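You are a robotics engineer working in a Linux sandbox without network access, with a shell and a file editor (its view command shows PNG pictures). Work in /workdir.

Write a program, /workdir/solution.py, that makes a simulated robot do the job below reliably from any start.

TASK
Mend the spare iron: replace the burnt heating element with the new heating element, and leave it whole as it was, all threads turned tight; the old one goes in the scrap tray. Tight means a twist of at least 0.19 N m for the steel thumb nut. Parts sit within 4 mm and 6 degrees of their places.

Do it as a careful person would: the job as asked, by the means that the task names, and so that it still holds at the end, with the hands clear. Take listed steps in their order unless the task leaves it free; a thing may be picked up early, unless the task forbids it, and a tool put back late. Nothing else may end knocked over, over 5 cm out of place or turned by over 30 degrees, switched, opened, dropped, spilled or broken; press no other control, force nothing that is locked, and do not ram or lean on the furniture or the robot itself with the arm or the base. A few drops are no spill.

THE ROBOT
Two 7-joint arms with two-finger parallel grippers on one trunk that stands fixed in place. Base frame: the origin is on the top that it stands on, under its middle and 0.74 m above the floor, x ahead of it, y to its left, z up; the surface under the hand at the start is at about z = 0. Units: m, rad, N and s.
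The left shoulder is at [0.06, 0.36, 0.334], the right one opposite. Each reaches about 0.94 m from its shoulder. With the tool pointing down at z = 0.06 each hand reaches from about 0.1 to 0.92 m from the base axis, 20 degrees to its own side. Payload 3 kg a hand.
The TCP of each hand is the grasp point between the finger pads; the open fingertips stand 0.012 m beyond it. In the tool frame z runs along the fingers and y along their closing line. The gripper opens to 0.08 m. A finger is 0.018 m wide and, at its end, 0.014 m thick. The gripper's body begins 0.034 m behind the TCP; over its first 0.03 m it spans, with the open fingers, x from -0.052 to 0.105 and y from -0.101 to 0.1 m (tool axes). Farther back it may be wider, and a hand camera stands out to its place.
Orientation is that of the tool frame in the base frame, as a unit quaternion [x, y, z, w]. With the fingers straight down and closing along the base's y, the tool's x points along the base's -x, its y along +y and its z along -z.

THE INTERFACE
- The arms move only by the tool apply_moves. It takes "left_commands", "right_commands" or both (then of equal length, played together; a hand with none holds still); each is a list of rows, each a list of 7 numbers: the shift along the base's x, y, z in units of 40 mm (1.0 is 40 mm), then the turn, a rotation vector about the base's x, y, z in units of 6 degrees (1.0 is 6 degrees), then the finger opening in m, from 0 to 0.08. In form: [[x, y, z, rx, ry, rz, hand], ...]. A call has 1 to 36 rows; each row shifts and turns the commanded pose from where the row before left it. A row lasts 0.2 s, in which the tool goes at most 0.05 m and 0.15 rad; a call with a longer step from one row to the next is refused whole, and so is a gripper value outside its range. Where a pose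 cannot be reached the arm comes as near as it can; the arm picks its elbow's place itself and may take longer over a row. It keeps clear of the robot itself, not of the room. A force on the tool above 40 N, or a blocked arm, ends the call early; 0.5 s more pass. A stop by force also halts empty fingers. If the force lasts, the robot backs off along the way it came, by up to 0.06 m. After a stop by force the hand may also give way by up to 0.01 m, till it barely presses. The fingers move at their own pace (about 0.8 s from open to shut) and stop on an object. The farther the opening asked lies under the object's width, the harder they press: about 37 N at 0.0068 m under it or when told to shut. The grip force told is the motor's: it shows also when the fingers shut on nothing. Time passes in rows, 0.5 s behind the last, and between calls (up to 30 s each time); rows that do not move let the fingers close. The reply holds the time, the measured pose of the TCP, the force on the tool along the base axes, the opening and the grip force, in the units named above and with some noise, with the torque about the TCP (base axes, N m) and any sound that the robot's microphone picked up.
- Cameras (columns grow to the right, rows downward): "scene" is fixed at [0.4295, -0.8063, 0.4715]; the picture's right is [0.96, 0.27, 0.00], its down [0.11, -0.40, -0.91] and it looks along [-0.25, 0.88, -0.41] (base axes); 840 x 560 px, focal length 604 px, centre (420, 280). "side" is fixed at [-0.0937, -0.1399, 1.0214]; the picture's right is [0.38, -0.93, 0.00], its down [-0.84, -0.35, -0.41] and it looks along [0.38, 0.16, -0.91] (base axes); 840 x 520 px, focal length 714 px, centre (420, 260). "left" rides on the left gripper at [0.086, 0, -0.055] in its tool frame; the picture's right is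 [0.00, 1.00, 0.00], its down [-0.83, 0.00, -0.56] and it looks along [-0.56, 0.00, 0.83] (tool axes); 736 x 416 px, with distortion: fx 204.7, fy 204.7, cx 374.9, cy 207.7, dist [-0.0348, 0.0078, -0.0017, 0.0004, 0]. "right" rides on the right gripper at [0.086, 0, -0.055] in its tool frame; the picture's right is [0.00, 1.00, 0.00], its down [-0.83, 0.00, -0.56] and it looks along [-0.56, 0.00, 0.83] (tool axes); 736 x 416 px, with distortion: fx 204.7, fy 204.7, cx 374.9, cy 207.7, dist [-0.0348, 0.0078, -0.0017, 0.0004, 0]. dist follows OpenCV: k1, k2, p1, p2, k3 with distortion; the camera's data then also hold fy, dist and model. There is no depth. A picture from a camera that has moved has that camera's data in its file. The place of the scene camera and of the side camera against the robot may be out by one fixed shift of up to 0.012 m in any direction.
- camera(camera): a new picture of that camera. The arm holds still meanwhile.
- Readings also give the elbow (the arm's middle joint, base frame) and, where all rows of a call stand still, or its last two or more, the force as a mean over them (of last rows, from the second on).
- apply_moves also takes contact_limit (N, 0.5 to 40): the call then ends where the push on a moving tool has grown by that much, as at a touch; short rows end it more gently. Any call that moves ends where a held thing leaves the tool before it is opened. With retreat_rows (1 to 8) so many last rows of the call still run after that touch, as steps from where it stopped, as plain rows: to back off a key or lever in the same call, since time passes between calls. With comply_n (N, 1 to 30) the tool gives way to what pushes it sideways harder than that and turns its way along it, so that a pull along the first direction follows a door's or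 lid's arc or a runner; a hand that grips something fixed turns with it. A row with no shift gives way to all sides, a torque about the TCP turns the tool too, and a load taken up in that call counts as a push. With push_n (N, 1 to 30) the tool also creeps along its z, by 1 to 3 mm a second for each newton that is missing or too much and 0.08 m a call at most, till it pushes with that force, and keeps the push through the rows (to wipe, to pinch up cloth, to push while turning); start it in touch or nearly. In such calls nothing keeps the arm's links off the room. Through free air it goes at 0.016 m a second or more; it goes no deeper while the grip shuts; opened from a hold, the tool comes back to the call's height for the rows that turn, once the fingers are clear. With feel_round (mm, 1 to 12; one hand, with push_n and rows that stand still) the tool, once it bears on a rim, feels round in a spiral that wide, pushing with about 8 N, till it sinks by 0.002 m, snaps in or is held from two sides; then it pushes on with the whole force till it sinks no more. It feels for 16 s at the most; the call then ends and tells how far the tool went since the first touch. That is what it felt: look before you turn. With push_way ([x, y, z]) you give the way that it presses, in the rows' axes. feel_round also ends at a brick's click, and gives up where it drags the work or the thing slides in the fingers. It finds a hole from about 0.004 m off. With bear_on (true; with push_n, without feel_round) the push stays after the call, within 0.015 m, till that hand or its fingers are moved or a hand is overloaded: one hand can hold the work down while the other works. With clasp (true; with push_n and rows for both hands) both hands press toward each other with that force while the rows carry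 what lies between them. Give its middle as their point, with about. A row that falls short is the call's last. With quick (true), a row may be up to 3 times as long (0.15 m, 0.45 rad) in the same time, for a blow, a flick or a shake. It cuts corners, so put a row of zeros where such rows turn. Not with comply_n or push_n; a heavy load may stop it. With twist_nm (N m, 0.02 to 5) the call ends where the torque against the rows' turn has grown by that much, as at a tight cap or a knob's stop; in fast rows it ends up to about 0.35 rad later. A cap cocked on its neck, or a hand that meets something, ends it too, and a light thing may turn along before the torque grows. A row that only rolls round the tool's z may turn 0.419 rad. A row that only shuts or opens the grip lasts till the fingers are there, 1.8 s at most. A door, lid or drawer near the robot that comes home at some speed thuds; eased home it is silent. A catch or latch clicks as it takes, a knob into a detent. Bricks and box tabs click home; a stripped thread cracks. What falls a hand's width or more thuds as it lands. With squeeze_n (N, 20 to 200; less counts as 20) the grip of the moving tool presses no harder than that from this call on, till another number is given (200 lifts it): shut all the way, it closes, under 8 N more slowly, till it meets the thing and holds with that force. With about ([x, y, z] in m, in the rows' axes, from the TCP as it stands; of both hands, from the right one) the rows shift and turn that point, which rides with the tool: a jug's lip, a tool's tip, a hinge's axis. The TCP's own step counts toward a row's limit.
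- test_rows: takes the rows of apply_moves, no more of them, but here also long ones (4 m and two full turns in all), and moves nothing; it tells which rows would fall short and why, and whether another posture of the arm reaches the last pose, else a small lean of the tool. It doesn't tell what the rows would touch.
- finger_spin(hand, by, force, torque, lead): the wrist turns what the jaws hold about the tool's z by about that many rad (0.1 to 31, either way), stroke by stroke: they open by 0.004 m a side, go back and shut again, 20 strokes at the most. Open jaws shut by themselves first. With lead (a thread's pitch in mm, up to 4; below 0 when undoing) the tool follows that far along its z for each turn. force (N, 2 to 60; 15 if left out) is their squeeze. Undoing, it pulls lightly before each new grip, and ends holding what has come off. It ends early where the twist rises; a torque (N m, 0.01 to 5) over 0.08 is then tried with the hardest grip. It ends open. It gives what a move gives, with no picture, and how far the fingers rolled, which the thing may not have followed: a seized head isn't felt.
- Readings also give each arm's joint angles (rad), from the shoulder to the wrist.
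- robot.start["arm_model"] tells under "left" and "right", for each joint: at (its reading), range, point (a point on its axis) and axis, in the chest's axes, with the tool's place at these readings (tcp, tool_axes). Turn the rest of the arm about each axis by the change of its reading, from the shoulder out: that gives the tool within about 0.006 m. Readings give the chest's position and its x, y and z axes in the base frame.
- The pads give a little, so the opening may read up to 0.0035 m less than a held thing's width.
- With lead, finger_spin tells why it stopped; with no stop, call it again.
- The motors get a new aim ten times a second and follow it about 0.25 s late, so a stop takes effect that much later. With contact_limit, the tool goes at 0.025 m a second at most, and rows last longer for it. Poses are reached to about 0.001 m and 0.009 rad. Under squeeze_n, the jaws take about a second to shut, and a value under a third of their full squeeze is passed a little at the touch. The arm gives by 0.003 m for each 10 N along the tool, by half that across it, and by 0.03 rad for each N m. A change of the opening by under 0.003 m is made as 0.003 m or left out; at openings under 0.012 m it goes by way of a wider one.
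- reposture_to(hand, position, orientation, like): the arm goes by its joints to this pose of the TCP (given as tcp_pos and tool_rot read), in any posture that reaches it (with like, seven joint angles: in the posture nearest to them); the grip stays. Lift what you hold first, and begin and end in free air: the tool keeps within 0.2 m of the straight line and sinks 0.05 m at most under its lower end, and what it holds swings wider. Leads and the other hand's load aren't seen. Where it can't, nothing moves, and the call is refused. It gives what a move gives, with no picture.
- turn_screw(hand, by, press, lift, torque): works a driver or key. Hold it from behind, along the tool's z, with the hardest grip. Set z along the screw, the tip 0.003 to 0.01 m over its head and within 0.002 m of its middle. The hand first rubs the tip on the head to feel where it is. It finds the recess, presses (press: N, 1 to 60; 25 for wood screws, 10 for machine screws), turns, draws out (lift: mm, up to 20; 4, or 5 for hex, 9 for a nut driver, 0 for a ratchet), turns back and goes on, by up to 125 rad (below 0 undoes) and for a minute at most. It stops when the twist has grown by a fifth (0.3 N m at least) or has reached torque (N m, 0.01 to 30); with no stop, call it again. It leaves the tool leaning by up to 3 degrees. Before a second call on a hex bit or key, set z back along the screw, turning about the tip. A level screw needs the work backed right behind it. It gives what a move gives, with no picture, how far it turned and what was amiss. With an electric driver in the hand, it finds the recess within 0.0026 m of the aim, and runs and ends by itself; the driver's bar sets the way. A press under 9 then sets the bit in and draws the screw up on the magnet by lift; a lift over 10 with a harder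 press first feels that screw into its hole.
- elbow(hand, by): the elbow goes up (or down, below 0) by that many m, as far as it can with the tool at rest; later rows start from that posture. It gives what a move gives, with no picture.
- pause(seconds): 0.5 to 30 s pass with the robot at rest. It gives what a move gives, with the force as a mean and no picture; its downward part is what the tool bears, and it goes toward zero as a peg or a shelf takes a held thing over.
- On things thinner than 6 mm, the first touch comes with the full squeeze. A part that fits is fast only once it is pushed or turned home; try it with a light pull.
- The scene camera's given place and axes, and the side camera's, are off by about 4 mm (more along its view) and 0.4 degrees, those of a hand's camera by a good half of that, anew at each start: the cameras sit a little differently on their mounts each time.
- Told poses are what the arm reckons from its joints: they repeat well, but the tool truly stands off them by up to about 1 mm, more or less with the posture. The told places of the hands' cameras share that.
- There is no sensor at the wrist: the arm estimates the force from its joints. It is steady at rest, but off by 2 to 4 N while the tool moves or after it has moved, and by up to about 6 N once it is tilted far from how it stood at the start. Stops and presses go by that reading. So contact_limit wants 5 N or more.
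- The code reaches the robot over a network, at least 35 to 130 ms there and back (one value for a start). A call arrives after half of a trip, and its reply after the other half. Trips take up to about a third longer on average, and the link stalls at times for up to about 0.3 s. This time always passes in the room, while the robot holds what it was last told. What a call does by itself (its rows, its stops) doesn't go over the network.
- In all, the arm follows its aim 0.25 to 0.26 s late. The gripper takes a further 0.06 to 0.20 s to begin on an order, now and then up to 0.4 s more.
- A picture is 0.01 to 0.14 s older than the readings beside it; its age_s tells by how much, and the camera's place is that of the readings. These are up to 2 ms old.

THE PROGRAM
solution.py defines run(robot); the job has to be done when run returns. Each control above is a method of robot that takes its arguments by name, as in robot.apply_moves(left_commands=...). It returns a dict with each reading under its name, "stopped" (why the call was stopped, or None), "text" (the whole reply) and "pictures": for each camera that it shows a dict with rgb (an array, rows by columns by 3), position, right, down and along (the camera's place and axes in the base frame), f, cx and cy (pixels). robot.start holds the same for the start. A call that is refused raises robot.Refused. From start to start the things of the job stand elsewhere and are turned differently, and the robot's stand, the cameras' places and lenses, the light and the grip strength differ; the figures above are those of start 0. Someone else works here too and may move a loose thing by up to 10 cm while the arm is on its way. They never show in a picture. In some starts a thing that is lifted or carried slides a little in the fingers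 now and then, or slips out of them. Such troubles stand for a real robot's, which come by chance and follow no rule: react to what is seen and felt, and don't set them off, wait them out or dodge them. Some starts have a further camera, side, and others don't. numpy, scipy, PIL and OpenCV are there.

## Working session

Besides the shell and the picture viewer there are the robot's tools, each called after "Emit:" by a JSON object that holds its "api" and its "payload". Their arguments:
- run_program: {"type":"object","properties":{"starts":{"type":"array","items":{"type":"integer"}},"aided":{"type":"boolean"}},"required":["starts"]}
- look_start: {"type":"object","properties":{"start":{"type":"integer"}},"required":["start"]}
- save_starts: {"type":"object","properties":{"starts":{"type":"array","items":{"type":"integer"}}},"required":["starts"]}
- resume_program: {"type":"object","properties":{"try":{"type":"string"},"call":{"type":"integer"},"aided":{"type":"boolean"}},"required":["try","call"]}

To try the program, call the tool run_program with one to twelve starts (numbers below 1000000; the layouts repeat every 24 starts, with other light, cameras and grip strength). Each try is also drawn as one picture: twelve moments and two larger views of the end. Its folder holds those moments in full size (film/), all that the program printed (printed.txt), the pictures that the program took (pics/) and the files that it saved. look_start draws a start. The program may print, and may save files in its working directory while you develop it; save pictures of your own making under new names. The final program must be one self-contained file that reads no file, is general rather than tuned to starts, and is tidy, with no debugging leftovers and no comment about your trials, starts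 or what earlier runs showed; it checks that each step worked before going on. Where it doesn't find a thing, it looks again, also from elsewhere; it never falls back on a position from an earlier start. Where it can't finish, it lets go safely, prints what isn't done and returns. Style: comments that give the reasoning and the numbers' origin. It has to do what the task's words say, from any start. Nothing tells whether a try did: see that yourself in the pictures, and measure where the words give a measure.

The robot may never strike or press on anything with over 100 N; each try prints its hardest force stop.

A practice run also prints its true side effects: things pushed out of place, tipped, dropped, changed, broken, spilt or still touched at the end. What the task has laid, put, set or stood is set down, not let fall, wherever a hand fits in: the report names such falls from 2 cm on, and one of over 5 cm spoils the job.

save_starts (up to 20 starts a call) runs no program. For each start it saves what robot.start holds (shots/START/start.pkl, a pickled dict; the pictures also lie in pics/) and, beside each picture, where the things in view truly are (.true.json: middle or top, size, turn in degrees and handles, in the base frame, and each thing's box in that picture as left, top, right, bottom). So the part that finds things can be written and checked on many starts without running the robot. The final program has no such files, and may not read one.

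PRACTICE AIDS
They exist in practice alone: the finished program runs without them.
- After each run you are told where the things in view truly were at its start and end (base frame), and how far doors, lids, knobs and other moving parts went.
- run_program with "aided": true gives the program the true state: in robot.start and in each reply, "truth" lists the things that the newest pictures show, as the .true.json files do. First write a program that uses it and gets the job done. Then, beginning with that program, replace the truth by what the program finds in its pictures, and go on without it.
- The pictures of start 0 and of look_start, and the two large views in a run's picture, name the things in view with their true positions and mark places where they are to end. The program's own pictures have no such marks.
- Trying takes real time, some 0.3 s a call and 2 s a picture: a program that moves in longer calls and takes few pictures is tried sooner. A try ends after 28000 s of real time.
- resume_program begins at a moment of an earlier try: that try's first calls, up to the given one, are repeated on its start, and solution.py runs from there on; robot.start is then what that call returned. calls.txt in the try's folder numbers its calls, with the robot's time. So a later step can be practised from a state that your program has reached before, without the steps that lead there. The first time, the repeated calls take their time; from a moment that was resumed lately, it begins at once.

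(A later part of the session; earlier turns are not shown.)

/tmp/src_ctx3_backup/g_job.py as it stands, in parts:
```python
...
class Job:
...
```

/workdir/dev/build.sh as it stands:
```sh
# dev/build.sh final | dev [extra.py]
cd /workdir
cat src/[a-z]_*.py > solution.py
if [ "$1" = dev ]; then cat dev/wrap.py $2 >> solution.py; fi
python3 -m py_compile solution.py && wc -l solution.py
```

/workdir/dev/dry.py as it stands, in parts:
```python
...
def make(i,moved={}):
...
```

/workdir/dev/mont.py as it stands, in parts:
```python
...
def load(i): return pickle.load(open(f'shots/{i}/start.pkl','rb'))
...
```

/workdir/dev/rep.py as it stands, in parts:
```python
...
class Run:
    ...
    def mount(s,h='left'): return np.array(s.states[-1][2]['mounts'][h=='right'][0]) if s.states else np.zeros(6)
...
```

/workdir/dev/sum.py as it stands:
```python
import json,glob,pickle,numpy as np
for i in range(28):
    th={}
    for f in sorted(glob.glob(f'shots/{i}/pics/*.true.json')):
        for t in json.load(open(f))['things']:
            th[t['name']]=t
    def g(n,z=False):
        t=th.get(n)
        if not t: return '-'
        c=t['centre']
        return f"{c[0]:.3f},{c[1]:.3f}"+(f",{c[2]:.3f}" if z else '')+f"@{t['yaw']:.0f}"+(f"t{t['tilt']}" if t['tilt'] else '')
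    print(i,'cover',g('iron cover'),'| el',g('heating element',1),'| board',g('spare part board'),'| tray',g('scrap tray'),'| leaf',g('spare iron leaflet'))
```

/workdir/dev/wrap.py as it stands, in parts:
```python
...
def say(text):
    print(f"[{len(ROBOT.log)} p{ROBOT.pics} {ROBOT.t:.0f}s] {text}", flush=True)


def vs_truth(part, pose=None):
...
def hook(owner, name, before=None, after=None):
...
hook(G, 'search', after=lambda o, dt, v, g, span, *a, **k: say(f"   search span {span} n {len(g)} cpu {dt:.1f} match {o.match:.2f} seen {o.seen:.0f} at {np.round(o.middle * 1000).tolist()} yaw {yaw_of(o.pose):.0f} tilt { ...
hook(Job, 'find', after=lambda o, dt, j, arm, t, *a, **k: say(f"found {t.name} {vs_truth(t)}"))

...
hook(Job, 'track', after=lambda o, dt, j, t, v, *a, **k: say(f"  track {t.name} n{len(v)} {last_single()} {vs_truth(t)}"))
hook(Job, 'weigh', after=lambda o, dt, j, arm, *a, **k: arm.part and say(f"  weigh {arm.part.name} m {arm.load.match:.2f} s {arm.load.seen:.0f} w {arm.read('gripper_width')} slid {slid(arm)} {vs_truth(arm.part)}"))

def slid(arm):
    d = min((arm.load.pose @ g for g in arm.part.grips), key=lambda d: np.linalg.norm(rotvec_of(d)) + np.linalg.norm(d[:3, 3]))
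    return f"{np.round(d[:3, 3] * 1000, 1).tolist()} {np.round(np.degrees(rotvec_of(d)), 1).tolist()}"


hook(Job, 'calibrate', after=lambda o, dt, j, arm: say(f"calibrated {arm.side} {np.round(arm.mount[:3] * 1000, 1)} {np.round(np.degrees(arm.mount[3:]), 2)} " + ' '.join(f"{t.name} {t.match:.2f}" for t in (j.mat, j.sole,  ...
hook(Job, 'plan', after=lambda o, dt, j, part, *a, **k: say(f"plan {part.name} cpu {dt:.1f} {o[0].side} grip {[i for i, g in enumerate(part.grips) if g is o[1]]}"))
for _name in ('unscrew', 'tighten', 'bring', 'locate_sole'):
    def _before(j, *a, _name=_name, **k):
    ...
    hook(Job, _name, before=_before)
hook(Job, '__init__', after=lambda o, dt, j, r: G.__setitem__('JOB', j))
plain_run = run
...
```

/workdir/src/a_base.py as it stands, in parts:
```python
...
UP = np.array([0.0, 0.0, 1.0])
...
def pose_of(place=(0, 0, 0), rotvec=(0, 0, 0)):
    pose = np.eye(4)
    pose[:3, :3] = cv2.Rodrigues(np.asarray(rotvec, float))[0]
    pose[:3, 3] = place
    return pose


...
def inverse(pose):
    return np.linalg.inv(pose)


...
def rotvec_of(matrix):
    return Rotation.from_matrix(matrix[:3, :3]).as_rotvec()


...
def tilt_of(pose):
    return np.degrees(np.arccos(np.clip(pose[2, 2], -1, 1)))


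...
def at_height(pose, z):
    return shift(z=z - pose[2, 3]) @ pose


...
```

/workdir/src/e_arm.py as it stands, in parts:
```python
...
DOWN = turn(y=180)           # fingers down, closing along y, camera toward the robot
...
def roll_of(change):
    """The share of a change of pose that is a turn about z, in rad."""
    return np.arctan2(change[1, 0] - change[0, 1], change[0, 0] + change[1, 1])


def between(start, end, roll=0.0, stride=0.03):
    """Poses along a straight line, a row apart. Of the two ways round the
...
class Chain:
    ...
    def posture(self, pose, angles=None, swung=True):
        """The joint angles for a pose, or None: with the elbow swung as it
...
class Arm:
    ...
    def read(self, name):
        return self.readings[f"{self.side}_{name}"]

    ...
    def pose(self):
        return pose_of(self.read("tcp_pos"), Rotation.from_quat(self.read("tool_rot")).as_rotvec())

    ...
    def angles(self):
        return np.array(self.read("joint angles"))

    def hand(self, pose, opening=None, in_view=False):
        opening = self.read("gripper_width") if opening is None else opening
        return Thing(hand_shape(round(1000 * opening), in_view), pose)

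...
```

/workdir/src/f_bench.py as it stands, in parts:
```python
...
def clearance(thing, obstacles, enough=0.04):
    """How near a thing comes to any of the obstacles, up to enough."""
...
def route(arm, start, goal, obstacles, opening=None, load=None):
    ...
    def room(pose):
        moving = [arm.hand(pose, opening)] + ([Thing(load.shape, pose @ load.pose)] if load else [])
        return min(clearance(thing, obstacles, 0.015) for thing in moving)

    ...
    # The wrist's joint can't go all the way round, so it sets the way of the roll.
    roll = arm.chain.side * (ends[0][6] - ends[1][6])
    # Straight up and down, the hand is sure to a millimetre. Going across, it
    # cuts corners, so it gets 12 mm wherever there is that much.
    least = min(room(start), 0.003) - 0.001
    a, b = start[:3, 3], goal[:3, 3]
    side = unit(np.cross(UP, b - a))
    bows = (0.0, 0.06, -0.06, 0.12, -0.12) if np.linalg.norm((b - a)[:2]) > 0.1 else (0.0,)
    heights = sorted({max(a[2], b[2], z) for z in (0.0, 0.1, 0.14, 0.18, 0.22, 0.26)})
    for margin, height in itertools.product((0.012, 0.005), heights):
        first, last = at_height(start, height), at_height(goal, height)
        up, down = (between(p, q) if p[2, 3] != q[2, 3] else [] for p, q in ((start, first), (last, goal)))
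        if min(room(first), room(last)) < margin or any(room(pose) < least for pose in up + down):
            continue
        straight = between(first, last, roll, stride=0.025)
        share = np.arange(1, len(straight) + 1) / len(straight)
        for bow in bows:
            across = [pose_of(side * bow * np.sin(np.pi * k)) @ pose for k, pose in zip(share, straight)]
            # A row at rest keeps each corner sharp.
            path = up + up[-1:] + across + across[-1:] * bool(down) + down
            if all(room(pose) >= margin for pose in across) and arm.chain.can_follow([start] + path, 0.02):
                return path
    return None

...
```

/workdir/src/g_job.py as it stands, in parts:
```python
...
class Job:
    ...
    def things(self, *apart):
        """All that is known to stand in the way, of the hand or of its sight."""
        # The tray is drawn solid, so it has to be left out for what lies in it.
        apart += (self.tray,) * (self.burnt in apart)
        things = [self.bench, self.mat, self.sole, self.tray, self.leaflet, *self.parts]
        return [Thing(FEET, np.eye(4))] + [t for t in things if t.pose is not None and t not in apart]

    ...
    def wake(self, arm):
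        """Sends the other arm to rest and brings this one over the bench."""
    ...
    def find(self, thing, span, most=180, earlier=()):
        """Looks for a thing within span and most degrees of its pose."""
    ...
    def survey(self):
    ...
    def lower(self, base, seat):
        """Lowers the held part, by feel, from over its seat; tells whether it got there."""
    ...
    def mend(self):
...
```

```bash
cd /workdir && cat dev/dry.py; cat dev/rep.py; cat dev/lib.py | head -80; python3 dev/sum.py | head -40
```

```text
import sys,glob,time,traceback
sys.path.insert(0,'/workdir/dev')
from geo import start,things
exec(''.join(open(f).read() for f in sorted(glob.glob('/workdir/src/[a-z]_*.py'))),globals())
T=lambda t:pose_of((*t['centre'][:2],0))@turn(z=t['yaw']+90)
def jac(c,q):
    tool,p,a=c.place(q);return tool,np.hstack([np.cross(a,tool[:3,3]-p),a]).T
def reach(c,angles,pose):
    low=c.low.copy();low[3]=.11
    for _ in range(15):
        tool,J=jac(c,angles);gap=pose_gap(tool,pose)
        if np.abs(gap).max()<0.0005: return angles
        for _ in range(2):
            step=J.T@np.linalg.solve(J@J.T+1e-4*np.eye(6),gap)
            stuck=(angles+step<low)|(angles+step>c.high)
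            if not stuck.any():break
            J[:,stuck]=0
        angles=angles+step.clip(-.3,.3)
class Fake:
    class Refused(Exception):pass
    def __init__(s,i):
        s.start=start(i);s.st={k:v for k,v in s.start.items() if k not in('pictures','arm_model')}
        s.ch={h:Chain(s.start['arm_model'][h],np.array(s.start['chest position'])) for h in('left','right')}
        s.q={h:np.array(s.st[h+'_joint angles']) for h in s.ch}; s.rows=0;s.n=0;s.head=1;s.el=0;s.rp=0;s.drift=0;s.low=99
        for h in s.ch: s.upd(h)
    def upd(s,h):
        P=s.ch[h].place(s.q[h])[0];s.st[h+'_tcp_pos']=P[:3,3].tolist();s.st[h+'_tool_rot']=Rotation.from_matrix(P[:3,:3]).as_quat().tolist();s.st[h+'_joint angles']=s.q[h].tolist()
        s.st['stopped']=None;return dict(s.st)
    def apply_moves(s,**k):
        h='left' if 'left_commands' in k else 'right';rows=k[h+'_commands'];assert 0<len(rows)<=36,len(rows)
        c=s.ch[h];P=c.place(s.q[h])[0];s.n+=1
        for r in rows:
            r=np.array(r);d=np.r_[r[:3]*.04,np.radians(r[3:6]*6)];assert np.linalg.norm(d[:3])<=.05 and np.linalg.norm(d[3:])<=.15,d
            P=nudged(P,d,P[:3,3]);q=reach(c,s.q[h],P);s.rows+=1
            if q is None: print('    short',h,P[:3,3].round(3),round(yaw_of(P)),s.q[h].round(2));break
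            s.q[h]=q
            if s.n>2:
                s.head=min(s.head,c.room(q)[7]+HEADROOM);a,b,_=c.swing(c.place(q)[1]);s.drift=max(s.drift,abs(a-b));s.low=min(s.low,a)
        s.st[h+'_gripper_width']=max(rows[-1][6],max([a.grip.width for a in(s.job.left,s.job.right) if a.part and a.side==h]+[0]))
        return s.upd(h)
    def elbow(s,hand,by):
        s.el+=1;c=s.ch[hand];s.q[hand]=c.posture(c.place(s.q[hand])[0],s.q[hand]);return s.upd(hand)
    def reposture_to(s,hand,position,orientation,like):
        s.rp+=1;s.q[hand]=np.array(like);return s.upd(hand)
    def finger_spin(s,hand,by,**k):
        r=s.upd(hand);r['stopped']='it has come off' if by<0 else 'the twist';return r
    def camera(s,camera): return {'pictures':{camera:s.start['pictures'][camera]}}
def make(i,moved={}):
    th=things(i);R=Fake(i);j=R.job=Job(R)
    tr={'mat':pose_of(np.array([*th['iron cover']['centre'][:2],0])-[0,.003,0]),'scrap tray':T(th['scrap tray']),'leaflet':T(th['spare iron leaflet']),
        'new element':T(th['heating element'])@shift(z=0.008)@j.new.upright}
    for k,v in moved.items(): tr[k]=v(tr[k])
    def find(thing,*a,**k): thing.pose=tr[thing.name]
    j.find=find;j.track=lambda *a,**k:None;j.weigh=lambda *a:None;j.tr=tr
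    def ffit(views,ths,*a,**k):
        for t in ths:t.match=0.9-abs(yaw_of(t.pose))/1000
    globals()['fit']=ffit
    plan=j.plan;j.out=[]
    def p(part,*a,**k):
        t=time.time();r=plan(part,*a,**k);j.out.append(f"{part.name[0]}:{r[0].side[0]}{(part.grips+part.makeshifts).index(r[1])}"+(f"({time.time()-t:.0f}s)" if time.time()-t>3 else ''));return r
    j.plan=p
    return R,j
def dry(i,verbose=False):
    R,j=make(i);t=time.time()
    try: j.mend();res='ok'
    except Trouble as e:
        res='FAIL '+str(e)
        if verbose: traceback.print_exc()
    print(i,' '.join(j.out),res,f'cpu {time.time()-t:.0f} calls {R.n} rows {R.rows} elbows {R.el} rp {R.rp} head {R.head*1000:.0f} drift {R.drift:.0f} low {R.low:.0f}',flush=True)
    return j
if __name__=='__main__':
    for i in map(int,sys.argv[1:]): dry(i,verbose=len(sys.argv)==2)
import sys,glob,pickle
sys.path.insert(0,'/workdir/dev')
from lib import *
from PIL import Image
class Run:
    def __init__(s,name):
        s.d=sorted(glob.glob(f'/workdir/runs/{name}*'))[0] if 'start' not in name else f'/workdir/runs/{name}'
        s.start,s.log,s.states=pickle.load(open(s.d+'/log.pkl','rb'))
        files=[f for f in sorted(glob.glob(s.d+'/pics/*.png'),key=lambda f:int(f.split('/')[-1].split('_')[0])) if not f.split('/')[-1].startswith('000')]
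        s.pics=[None];st=dict(s.start);s.reads=[]
        for n,(name,k,r) in enumerate(s.log):
            st={**st,**r};s.reads.append(st)
            if r.get('pictures'): s.pics.append((n+1,k['camera'],st))
        s.files=[None]+files[len(files)-(len(s.pics)-1):] if len(files)>=len(s.pics)-1 else None
    def mount(s,h='left'): return np.array(s.states[-1][2]['mounts'][h=='right'][0]) if s.states else np.zeros(6)
    def view(s,p):
        n,h,st=s.pics[p];c=dict(st['pictures'][h]);c['rgb']=np.array(Image.open(s.files[p]).convert('RGB'))
        tool=pose_of(st[h+'_tcp_pos'],Rotation.from_quat(st[h+'_tool_rot']).as_rotvec())
        v=View(c,s.mount(h),Thing(hand_shape(round(1000*st[h+'_gripper_width']),True),tool));v.rgb=c['rgb'];v.tool=tool;v.truth=st.get('truth',[]);v.st=st;return v
def full(v,ths=(),tag='',sc=1): 
    if ths: return draw(v,ths,sc=sc,crop=(0,0,736,416),tag=tag)
    im=v.rgb[:,:,::-1].copy();cv2.putText(im,str(tag),(3,14),0,.5,(0,255,255));return im
import sys,glob,pickle
sys.path.insert(0,'/workdir/dev')
from geo import shot,start,things
exec(''.join(open(f).read() for f in sorted(glob.glob('/workdir/src/[a-f]_*.py'))),globals())
CAMT=np.eye(4);CAMT[:3]=np.column_stack([[0,1,0],[-0.8269,0,-0.5624],[-0.5624,0,0.8269],[0.085,0.0003,-0.0559]])
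def mkview(c,mount,w=None):
    if w is None: w=c.get('rep',{}).get('left_gripper_width',0.05)
    v=View(c,mount,None); v.tool=v.told@inverse(CAMT)
    ls=gripper(w); ls=ls[3:]
    v.hand=Thing(Shape([(l,UNSEEN,UNSEEN) for l in ls],spacing=1),v.tool); v.rgb=c['rgb']; return v
COL={ANY:(0,255,255),DARK:(0,255,0),BRIGHT:(255,255,0),RED:(255,0,0),BRASS:(255,0,255)}
def draw(v,ths,others=(),sc=3,crop=None,pad=12,tag=''):
    E=[v.edges(t,[o for o in (*ths,*others) if o is not t]) for t in ths]
    px=np.vstack([e[1] for e in E]);lk=np.concatenate([e[3] for e in E])
    if crop is None:
        if len(px)==0: crop=(0,0,736,416)
        else: crop=(*np.maximum(px.min(0)-pad,0).astype(int),*np.minimum(px.max(0)+pad,[736,416]).astype(int))
    if sc>20: sc=sc/max(crop[2]-crop[0],crop[3]-crop[1])
    im=cv2.resize(v.rgb[crop[1]:crop[3],crop[0]:crop[2],::-1],None,fx=sc,fy=sc,interpolation=cv2.INTER_CUBIC)
    im=(255*(im/255.)**0.75).astype(np.uint8)
    for p,l in zip(px,lk):
        q=((p-crop[:2]+.5)*sc-.5); cv2.circle(im,(int(round(q[0])),int(round(q[1]))),1,COL[l],-1)
    cv2.putText(im,str(tag),(3,14),0,.5,(0,255,255))
    return im
def sheet(ims,cols=2,f='a'):
    H=max(i.shape[0] for i in ims);W=max(i.shape[1] for i in ims)
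    ims=[np.pad(i,((0,H-i.shape[0]),(0,W-i.shape[1]),(0,0))) for i in ims]
    while len(ims)%cols: ims.append(ims[0]*0)
    cv2.imwrite(f'/workdir/dev/{f}.jpg',np.vstack([np.hstack(ims[r:r+cols]) for r in range(0,len(ims),cols)]),[1,90])
def ortho(v,pose,xs,ys,z,res=0.0003,grid=0.01):
    # rows = x, cols = y in the frame `pose`
    X,Y=np.meshgrid(np.arange(xs[0],xs[1],res),np.arange(ys[0],ys[1],res),indexing='ij')
    px=v.project(carry(pose,np.stack([X,Y,X*0+z],-1))).astype(np.float32)
    im=cv2.remap(v.rgb[:,:,::-1].copy(),px,None,cv2.INTER_CUBIC); im=(255*(im/255.)**0.7).astype(np.uint8)
    for x in np.arange(np.ceil(xs[0]/grid),xs[1]/grid):
        for y in np.arange(np.ceil(ys[0]/grid),ys[1]/grid):
            cv2.circle(im,(int(round((y*grid-ys[0])/res)),int(round((x*grid-xs[0])/res))),2 if x%5==0 and y%5==0 else 1,(0,0,255) if x==0 or y==0 else (0,255,0),-1)
    return im
def show(T): return np.round(T[:3,3]*1000,1).tolist(),np.round(np.degrees(rotvec_of(T)),2).tolist()
0 cover 0.235,-0.047@-90 | el 0.257,-0.294,0.019@140 | board 0.291,-0.321@-92 | tray 0.274,0.247@-108 | leaf 0.516,-0.062@-89
1 cover 0.235,-0.097@-90 | el 0.334,-0.340,0.019@-74 | board 0.302,-0.354@-87 | tray 0.246,0.166@-86 | leaf 0.527,-0.103@-90
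2 cover 0.285,-0.047@-90 | el 0.346,-0.301,0.019@67 | board 0.322,-0.309@-98 | tray 0.343,0.261@-111 | leaf 0.585,-0.050@-90
3 cover 0.235,-0.097@-90 | el 0.251,-0.380,0.019@-107 | board 0.310,-0.357@-81 | tray 0.290,0.199@-89 | leaf 0.527,-0.061@-91
4 cover 0.235,-0.047@-90 | el 0.272,-0.273,0.019@-160 | board 0.304,-0.317@-89 | tray 0.263,0.222@-85 | leaf 0.512,0.009@-85
5 cover 0.335,-0.097@-90 | el 0.352,-0.385,0.019@-88 | board 0.398,-0.357@-79 | tray 0.396,0.179@-84 | leaf 0.597,-0.071@-89
6 cover 0.335,-0.047@-90 | el 0.331,-0.306,0.016@-177t4 | board 0.425,-0.305@-94 | tray 0.381,0.261@-96 | leaf 0.605,-0.067@-90
7 cover 0.235,-0.147@-90 | el 0.226,-0.447,0.019@-175 | board 0.253,-0.412@-83 | tray 0.347,0.156@-91 | leaf 0.505,-0.214@-87
8 cover 0.235,-0.097@-90 | el 0.234,-0.344,0.019@-151 | board 0.297,-0.358@-79 | tray 0.268,0.196@-79 | leaf 0.500,-0.114@-90
9 cover 0.235,-0.097@-90 | el 0.309,-0.298,0.019@-176 | board 0.315,-0.360@-90 | tray 0.279,0.185@-89 | leaf 0.512,-0.187@-91
10 cover 0.235,-0.097@-90 | el 0.378,-0.287,0.016@-86t6 | board 0.315,-0.360@-90 | tray 0.316,0.186@-105 | leaf 0.535,-0.100@-90
11 cover 0.235,-0.097@-90 | el 0.281,-0.391,0.019@-164 | board 0.286,-0.354@-88 | tray 0.304,0.215@-89 | leaf 0.505,-0.101@-91
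12 cover 0.235,-0.047@-90 | el 0.278,-0.325,0.019@-56 | board 0.303,-0.308@-97 | tray 0.325,0.269@-101 | leaf 0.502,-0.138@-87
13 cover 0.235,-0.047@-90 | el 0.246,-0.296,0.019@-99 | board 0.296,-0.311@-94 | tray 0.267,0.233@-105 | leaf 0.515,-0.050@-94
14 cover 0.285,-0.097@-90 | el 0.348,-0.326,0.023@-26t7 | board 0.376,-0.365@-91 | tray 0.332,0.210@-80 | leaf 0.562,-0.114@-89
15 cover 0.285,-0.047@-90 | el 0.270,-0.302,0.019@165 | board 0.302,-0.312@-108 | tray 0.327,0.270@-92 | leaf 0.563,-0.096@-91
16 cover 0.335,-0.047@-90 | el 0.320,-0.266,0.019@-163 | board 0.411,-0.305@-84 | tray 0.401,0.241@-77 | leaf 0.616,-0.045@-94
17 cover 0.285,-0.047@-90 | el 0.337,-0.260,0.019@-164 | board 0.362,-0.309@-86 | tray 0.355,0.269@-88 | leaf 0.562,-0.026@-92
18 cover 0.335,0.003@-90 | el 0.382,-0.284,0.017@-180t4 | board 0.476,-0.260@-94 | tray 0.387,0.322@-95 | leaf 0.594,0.073@-90
19 cover 0.235,-0.047@-90 | el 0.335,-0.264,0.019@172 | board 0.317,-0.311@-87 | tray 0.274,0.255@-88 | leaf 0.535,-0.050@-90
20 cover 0.285,-0.097@-90 | el 0.274,-0.383,0.017@155t4 | board 0.365,-0.360@-90 | tray 0.368,0.173@-94 | leaf 0.573,-0.125@-87
21 cover 0.235,-0.047@-90 | el 0.238,-0.253,0.019@-178 | board 0.320,-0.300@-86 | tray 0.273,0.218@-82 | leaf 0.510,-0.067@-86
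22 cover 0.285,-0.097@-90 | el 0.357,-0.408,0.019@156 | board 0.360,-0.365@-82 | tray 0.347,0.203@-84 | leaf 0.573,-0.166@-87
23 cover 0.285,-0.097@-90 | el 0.273,-0.323,0.019@-165 | board 0.327,-0.367@-97 | tray 0.342,0.197@-101 | leaf 0.558,-0.096@-93
24 cover 0.235,-0.047@-90 | el 0.257,-0.294,0.019@140 | board 0.291,-0.321@-92 | tray 0.274,0.247@-108 | leaf 0.516,-0.062@-89
25 cover 0.235,-0.097@-90 | el 0.334,-0.340,0.019@-74 | board 0.302,-0.354@-87 | tray 0.246,0.166@-86 | leaf 0.527,-0.103@-90
26 cover 0.285,-0.047@-90 | el 0.346,-0.301,0.019@67 | board 0.322,-0.309@-98 | tray 0.343,0.261@-111 | leaf 0.585,-0.050@-90
27 cover 0.235,-0.097@-90 | el 0.251,-0.380,0.019@-107 | board 0.310,-0.357@-81 | tray 0.290,0.199@-89 | leaf 0.527,-0.061@-91
```

```bash
cd /workdir && python3 - <<'E'
import re
p='src/f_bench.py';s=open(p).read()
s=s.replace("""    heights = sorted({max(a[2], b[2], z) for z in (0.0, 0.1, 0.14, 0.18, 0.22, 0.26)})
""","""    # Best at the height of the higher end or over it; a leaning hand may have to stay lower.
    low, high = sorted((a[2], b[2]))
    heights = sorted({high, *(max(low, z) for z in (0.1, 0.14, 0.18, 0.22, 0.26))},
                     key=lambda z: (z < high, abs(z - high)))
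""")
open(p,'w').write(s)
p='dev/wrap.py';s=open(p).read()
s=s.replace("after=lambda o, dt, j, arm, t, *a, **k: say(f\"found","after=lambda o, dt, j, t, *a, **k: say(f\"found")
s=s.replace("""hook(Job, 'weigh', after=lambda o, dt, j, arm, *a, **k: arm.part and say(f"  weigh {arm.part.name} m {arm.load.match:.2f} s {arm.load.seen:.0f} w {arm.read('gripper_width')} slid {slid(arm)} {vs_truth(arm.part)}"))""",
"""hook(Job, 'weigh', after=lambda o, dt, j, *a, **k: j.arm.part and say(f"  weigh {j.arm.part.name} m {j.arm.load.match:.2f} s {j.arm.load.seen:.0f} w {j.arm.read('gripper_width')} slid {slid(j.arm)} {vs_truth(j.arm.part)}"))""")
s=s.replace("""    d = min((arm.load.pose @ g for g in arm.part.grips), key=lambda d: np.linalg.norm(rotvec_of(d)) + np.linalg.norm(d[:3, 3]))
""","""    d = arm.load.pose @ arm.grip.pose
""")
s=s.replace("""after=lambda o, dt, j, arm: say(f"calibrated {arm.side} {np.round(arm.mount[:3] * 1000, 1)} {np.round(np.degrees(arm.mount[3:]), 2)} \"""","""after=lambda o, dt, j: say(f"calibrated {j.arm.side} {np.round(j.arm.mount[:3] * 1000, 1)} {np.round(np.degrees(j.arm.mount[3:]), 2)} \"""")
s=s.replace("enumerate(part.grips) if","enumerate(part.grips + part.makeshifts) if")
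s=s.replace("for _name in ('unscrew', 'tighten', 'bring', 'locate_sole'):","for _name in ('unscrew', 'tighten', 'bring', 'locate_sole', 'recover'):")
s=s.replace("hook(Job, '__init__'","""hook(Job, 'lower', after=lambda o, dt, j, base, seat: say(f"  lower {j.arm.part.name} -> {o} over home {(j.arm.pose[2, 3] - (base.pose @ seat @ inverse(j.arm.load.pose))[2, 3]) * 1000:.1f}"))
hook(Job, '__init__'""")
open(p,'w').write(s)
E
cd dev && (OMP_NUM_THREADS=1 python3 dry.py 22 0 2 7 & OMP_NUM_THREADS=1 python3 dry.py 6 8 9 15; wait); cd .. && sh dev/build.sh dev
```

```text
22 r:l0 f:l0 h:l0 c:l0 b:l0 n:r1 n:l0 FAIL the right hand has no clear way to [ 0.33 -0.14  0.27] cpu 20 calls 106 rows 848 elbows 18 rp 4 head 87 drift 35 low 12
6 r:l0 f:l0 h:l0 c:l0 b:l0 n:r0 c:l0 h:l0 f:l0 r:l0 ok cpu 20 calls 206 rows 1547 elbows 48 rp 6 head 86 drift 35 low 12
8 r:l0 f:l0 h:l0 c:l0 b:l0 n:r0 c:l0 h:l0 f:l0 r:l0 ok cpu 16 calls 197 rows 1555 elbows 38 rp 6 head 76 drift 58 low -11
0 r:l0 f:l0 h:l0 c:l0 b:l0 n:l8 n:l0 c:l0 h:l0 f:l0 r:l0 ok cpu 17 calls 209 rows 1554 elbows 45 rp 2 head 77 drift 36 low 12
9 r:l0 f:l0 h:l0 c:l0 b:l0 n:l11 n:l0 c:l0 h:l0 f:l0 r:l0 ok cpu 17 calls 202 rows 1565 elbows 38 rp 2 head 87 drift 32 low 8
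2 r:l0 f:l0 h:l0 c:l0 b:l0 n:l11 n:l0 c:l0 h:l0 f:l0 r:l0 ok cpu 18 calls 195 rows 1534 elbows 31 rp 2 head 85 drift 33 low 8
15 r:l0 f:l0 h:l0 c:l0 b:l0 n:l1 n:l0 c:l0 h:l0 f:l0 r:l0 ok cpu 19 calls 200 rows 1560 elbows 32 rp 2 head 85 drift 36 low 12
7 r:l0 f:l0 h:l0 c:l0 b:l0 n:l5 n:r0 c:l0 h:l0 f:l0 r:l0 ok cpu 19 calls 209 rows 1666 elbows 41 rp 6 head 85 drift 33 low 12
1407 solution.py
```

```bash
cd /workdir/dev && cat > t14.py <<'E'
from dry import *
R,j=make(22)
try:j.mend()
except Trouble as e:print(e)
a=j.arm;print(a.pose.round(3),a.angles.round(2),a.chain.room(a.angles).round(2))
print(a.chain.posture(a.pose))
P=a.pose
for z in np.arange(P[2,3],.28,.02):
    q=a.chain.posture(at_height(P,z));print(round(z,3),None if q is None else a.chain.room(q).round(2))
G=READY['right']
for z in (P[2,3],.14,.18,.27):
    q=a.chain.posture(at_height(G,z));print('G',round(z,3),None if q is None else (q.round(2),a.chain.room(q).round(2)))
print(clearance(a.hand(P),j.things(),.05),[ (getattr(t,'name','?'),round(clearance(a.hand(P),[t],.05),3)) for t in j.things()])
print(j.new.pose.round(3))
E
OMP_NUM_THREADS=1 python3 t14.py
```

```text
the right hand has no clear way to [ 0.33 -0.14  0.27]
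[[ 0.927 -0.     0.375  0.365]
 [-0.    -1.    -0.    -0.281]
 [ 0.375 -0.    -0.927  0.065]
 [ 0.     0.     0.     1.   ]] [-1.18 -0.64  1.98  2.84  2.27  0.35  1.83] [1.68 1.09 0.88 0.2  0.6  0.1  0.24 0.09]
[-1.21976042 -0.59221547  1.9960788   2.82510956  2.2960571   0.31143245
  1.76882994]
0.065 [1.64 1.14 0.87 0.21 0.57 0.06 0.31 0.08]
0.085 [1.78 1.16 1.   0.17 0.69 0.04 0.19 0.09]
0.105 [1.94 1.18 1.15 0.13 0.84 0.03 0.05 0.1 ]
0.125 [ 2.12  1.18  1.32  0.08  1.01  0.02 -0.11  0.12]
0.145 [ 2.3   1.16  1.51  0.03  1.22  0.02 -0.27  0.13]
0.165 [ 2.46  1.12  1.7  -0.02  1.44  0.04 -0.09  0.14]
0.185 [ 2.59  1.04  1.86 -0.06  1.66  0.1   0.08  0.16]
0.205 [ 2.67  0.95  1.99 -0.08  1.85  0.17  0.2   0.17]
0.225 [ 2.7   0.87  2.09 -0.08  1.99  0.25  0.28  0.17]
0.245 [ 2.72  0.79  2.16 -0.07  2.09  0.33  0.33  0.17]
0.265 [ 2.72  0.73  2.22 -0.05  2.17  0.41  0.36  0.17]
G 0.065 (array([-0.98, -0.52,  1.94,  2.75,  1.24,  0.52, -0.17]), array([1.89, 1.2 , 0.92, 0.28, 1.62, 0.27, 2.25, 0.1 ]))
G 0.14 (array([-0.46, -0.52,  1.34,  2.82,  0.9 ,  0.67,  0.06]), array([2.4 , 1.21, 1.53, 0.21, 1.96, 0.42, 2.02, 0.13]))
G 0.18 (array([-0.26, -0.58,  1.08,  2.82,  0.76,  0.77,  0.14]), array([2.6 , 1.15, 1.78, 0.21, 2.1 , 0.52, 1.93, 0.13]))
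G 0.27 (array([-0.05, -0.71,  0.74,  2.75,  0.54,  1.03,  0.26]), array([2.82, 1.01, 2.12, 0.29, 2.32, 0.78, 1.82, 0.1 ]))
0.021468963515451217 [('?', np.float64(0.042)), ('?', 0.05), ('mat', np.float64(0.034)), ('sole', np.float64(0.037)), ('scrap tray', 0.05), ('leaflet', 0.05), ('rear nut', 0.05), ('front nut', 0.05), ('handle', 0.05), ('cover', 0.05), ('burnt element', 0.05), ('new element', np.float64(0.021))]
[[ 1.     0.     0.     0.385]
 [-0.     1.    -0.    -0.368]
 [-0.     0.     1.    -0.021]
 [ 0.     0.     0.     1.   ]]
```

```bash
cd /workdir && python3 - <<'E'
p='src/f_bench.py';s=open(p).read()
old=s[s.index("    for margin, height in itertools.product((0.012, 0.005), heights):"):s.index("        straight = between(first, last, roll")]
new='''    upright = pose_of(a) @ DOWN @ pose_of(rotvec=roll_of(DOWN @ start) * UP)
    outsets = [start] + [upright] * bool(tilt_of(DOWN @ start) > 5 and room(start) > 0.005)
    for outset, margin, height in itertools.product(outsets, (0.012, 0.005), heights):
        first, last = at_height(outset, height), at_height(goal, height)
        up, down = ([] if np.allclose(p, q) else between(p, q) for p, q in ((start, first), (last, goal)))
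        if min(room(first), room(last)) < margin or any(room(pose) < least for pose in up + down):
            continue
'''
s=s.replace(old,new)
s=s.replace("    # Best at the height of the higher end or over it; a leaning hand may have to stay lower.\n","    # Best at the height of the higher end or over it. A leaning hand may have\n    # to stay lower, or to straighten as it rises.\n")
open(p,'w').write(s)
E
cd dev && (OMP_NUM_THREADS=1 python3 dry.py 22 1 & OMP_NUM_THREADS=1 python3 dry.py 18 20; wait); cd .. && sh dev/build.sh dev
```

```text
18 r:l0 f:l0 h:l0 c:l0 b:l0 n:r0 c:l0 h:l0 f:l0 r:l0 ok cpu 20 calls 203 rows 1574 elbows 43 rp 6 head 86 drift 35 low 10
22 r:l0 f:l0 h:l0 c:l0 b:l0 n:r1 n:l0 FAIL the right hand has no clear way to [ 0.33 -0.14  0.27] cpu 22 calls 106 rows 846 elbows 18 rp 4 head 87 drift 35 low 12
1 r:l0 f:l0 h:l0 c:l0 b:l0 n:l0 c:l0 h:l0 f:l0 r:l0 ok cpu 16 calls 179 rows 1378 elbows 25 rp 2 head 78 drift 54 low -12
20 r:l0 f:l0 h:l0 c:l0 b:l0 n:l1 n:l0 c:l0 h:l0 f:l0 r:l0 ok cpu 19 calls 211 rows 1583 elbows 44 rp 2 head 86 drift 35 low 12
1410 solution.py
```

```bash
cd /workdir/dev && cat > t14.py <<'E'
from dry import *
R,j=make(22)
try:j.mend()
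except Trouble as e:print(e)
a=j.arm;P=a.pose;G=READY['right'];c=a.chain
U=pose_of(P[:3,3]) @ DOWN @ pose_of(rotvec=roll_of(DOWN @ P) * UP)
print(U.round(2),tilt_of(DOWN@P))
for h in (.1,.14,.18,.22,.27):
    F=at_height(U,h);up=between(P,F)
    q=c.posture(P);out=[]
    for p in up:
        q=c.posture(p,q)
        if q is None: out.append(None);break
        r=c.room(q);out.append((int(r.argmin()),round(r.min(),2),round(clearance(a.hand(p),j.things(),.05),3)))
    print(h,out,c.posture(F).round(2),q.round(2))
E
OMP_NUM_THREADS=1 python3 t14.py
```

```text
the right hand has no clear way to [ 0.33 -0.14  0.27]
[[ 1.   -0.    0.    0.36]
 [-0.   -1.    0.   -0.28]
 [ 0.   -0.   -1.    0.06]
 [ 0.    0.    0.    1.  ]] 21.99526164805622
0.1 [(6, np.float64(-0.07), np.float64(0.036)), (6, np.float64(-0.35), np.float64(0.044)), (6, np.float64(-0.49), 0.05)] [-1.   -0.64  1.57  2.88  1.23  0.68 -3.71] [-1.   -0.64  1.58  2.88  1.24  0.68  2.57]
0.14 [(6, np.float64(-0.15), np.float64(0.04)), (6, np.float64(-0.47), np.float64(0.047)), (6, np.float64(-0.61), 0.05)] [-0.79 -0.68  1.3   2.91  1.06  0.77 -3.6 ] [-0.78 -0.68  1.3   2.91  1.05  0.77  2.69]
0.18 [(6, np.float64(-0.11), np.float64(0.04)), (6, np.float64(-0.44), np.float64(0.046)), (6, np.float64(-0.62), 0.05), (6, np.float64(-0.69), 0.05)] [-0.64 -0.75  1.08  2.91  0.9   0.88 -3.51] [-0.64 -0.75  1.08  2.91  0.9   0.88  2.77]
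0.22 [(6, np.float64(-0.02), np.float64(0.038)), (6, np.float64(-0.32), np.float64(0.042)), (6, np.float64(-0.54), np.float64(0.05)), (6, np.float64(-0.66), 0.05), (6, np.float64(-0.72), 0.05), (6, np.float64(-0.76), 0.05)] [-0.55 -0.82  0.92  2.88  0.77  1.   -3.45] [-0.55 -0.82  0.92  2.88  0.77  1.    2.83]
0.27 [(6, np.float64(-0.02), np.float64(0.038)), (6, np.float64(-0.34), np.float64(0.043)), (6, np.float64(-0.57), 0.05), (6, np.float64(-0.7), 0.05), (6, np.float64(-0.76), 0.05), (6, np.float64(-0.79), 0.05), (6, np.float64(-0.81), 0.05)] [-0.5  -0.9   0.77  2.83  0.64  1.14 -3.4 ] [-0.5  -0.9   0.77  2.83  0.64  1.14  2.88]
```

```bash
cd /workdir && python3 - <<'E'
p='src/f_bench.py';s=open(p).read()
old=s[s.index("    upright = pose_of(a) @ DOWN"):s.index("        share = np.arange(1, len(straight)")]
new='''    turning = between(start, pose_of(a - b) @ goal, roll)
    outsets = [(start, 0.0)] + [(turning[len(turning) // 2], roll / 2)] * bool(room(start) > 0.01)
    for (outset, rolled), margin, height in itertools.product(outsets, (0.012, 0.005), heights):
        first, last = at_height(outset, height), at_height(goal, height)
        up, down = ([] if np.allclose(p, q) else between(p, q) for p, q in ((start, first), (last, goal)))
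        if (min(room(first), room(last)) < margin or any(room(pose) < least for pose in down)
                or any(room(pose) < (least if outset is start else 0.01) for pose in up)):
            continue
        straight = between(first, last, roll - rolled, stride=0.025)
'''
s=s.replace(old,new)
s=s.replace("up, down = ([] if np.allclose(p, q) else between(p, q) for p, q in ((start, first), (last, goal)))","up, down = ([] if np.allclose(p, q) else between(p, q, r) for p, q, r in ((start, first, rolled), (last, goal, 0)))")
s=s.replace("    # Best at the height of the higher end or over it. A leaning hand may have\n    # to stay lower, or to straighten as it rises.\n","    # Best at the height of the higher end or over it. A hand that is near its\n    # joints' limits may have to stay lower, or to turn half way as it rises.\n")
open(p,'w').write(s)
E
cd dev && (OMP_NUM_THREADS=1 python3 dry.py 22 1 & OMP_NUM_THREADS=1 python3 dry.py 18 20; wait); cd .. && sh dev/build.sh dev
```

```text
18 r:l0 f:l0 h:l0 c:l0 b:l0 n:r0 c:l0 h:l0 f:l0 r:l0 ok cpu 21 calls 203 rows 1574 elbows 43 rp 6 head 86 drift 35 low 10
22 r:l0 f:l0 h:l0 c:l0 b:l0 n:r1 n:l0 c:l0 h:l0 f:l0 r:l0 ok cpu 24 calls 212 rows 1662 elbows 38 rp 6 head 86 drift 35 low 6
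20 r:l0 f:l0 h:l0 c:l0 b:l0 n:l1 n:l0 c:l0 h:l0 f:l0 r:l0 ok cpu 19 calls 211 rows 1583 elbows 44 rp 2 head 86 drift 35 low 12
1 r:l0 f:l0 h:l0 c:l0 b:l0 n:l0 c:l0 h:l0 f:l0 r:l0 ok cpu 16 calls 179 rows 1378 elbows 25 rp 2 head 78 drift 54 low -12
1411 solution.py
```

```bash
cd /workdir && cat > dev/x1.py <<'E'


def _mend(self):
    self.survey()
    self.wake(self.right)
    self.find(self.new, 0.02, 10)
    self.wake(self.left)
Job.mend = _mend
E
sh dev/build.sh dev dev/x1.py
```

```text
1419 solution.py
```

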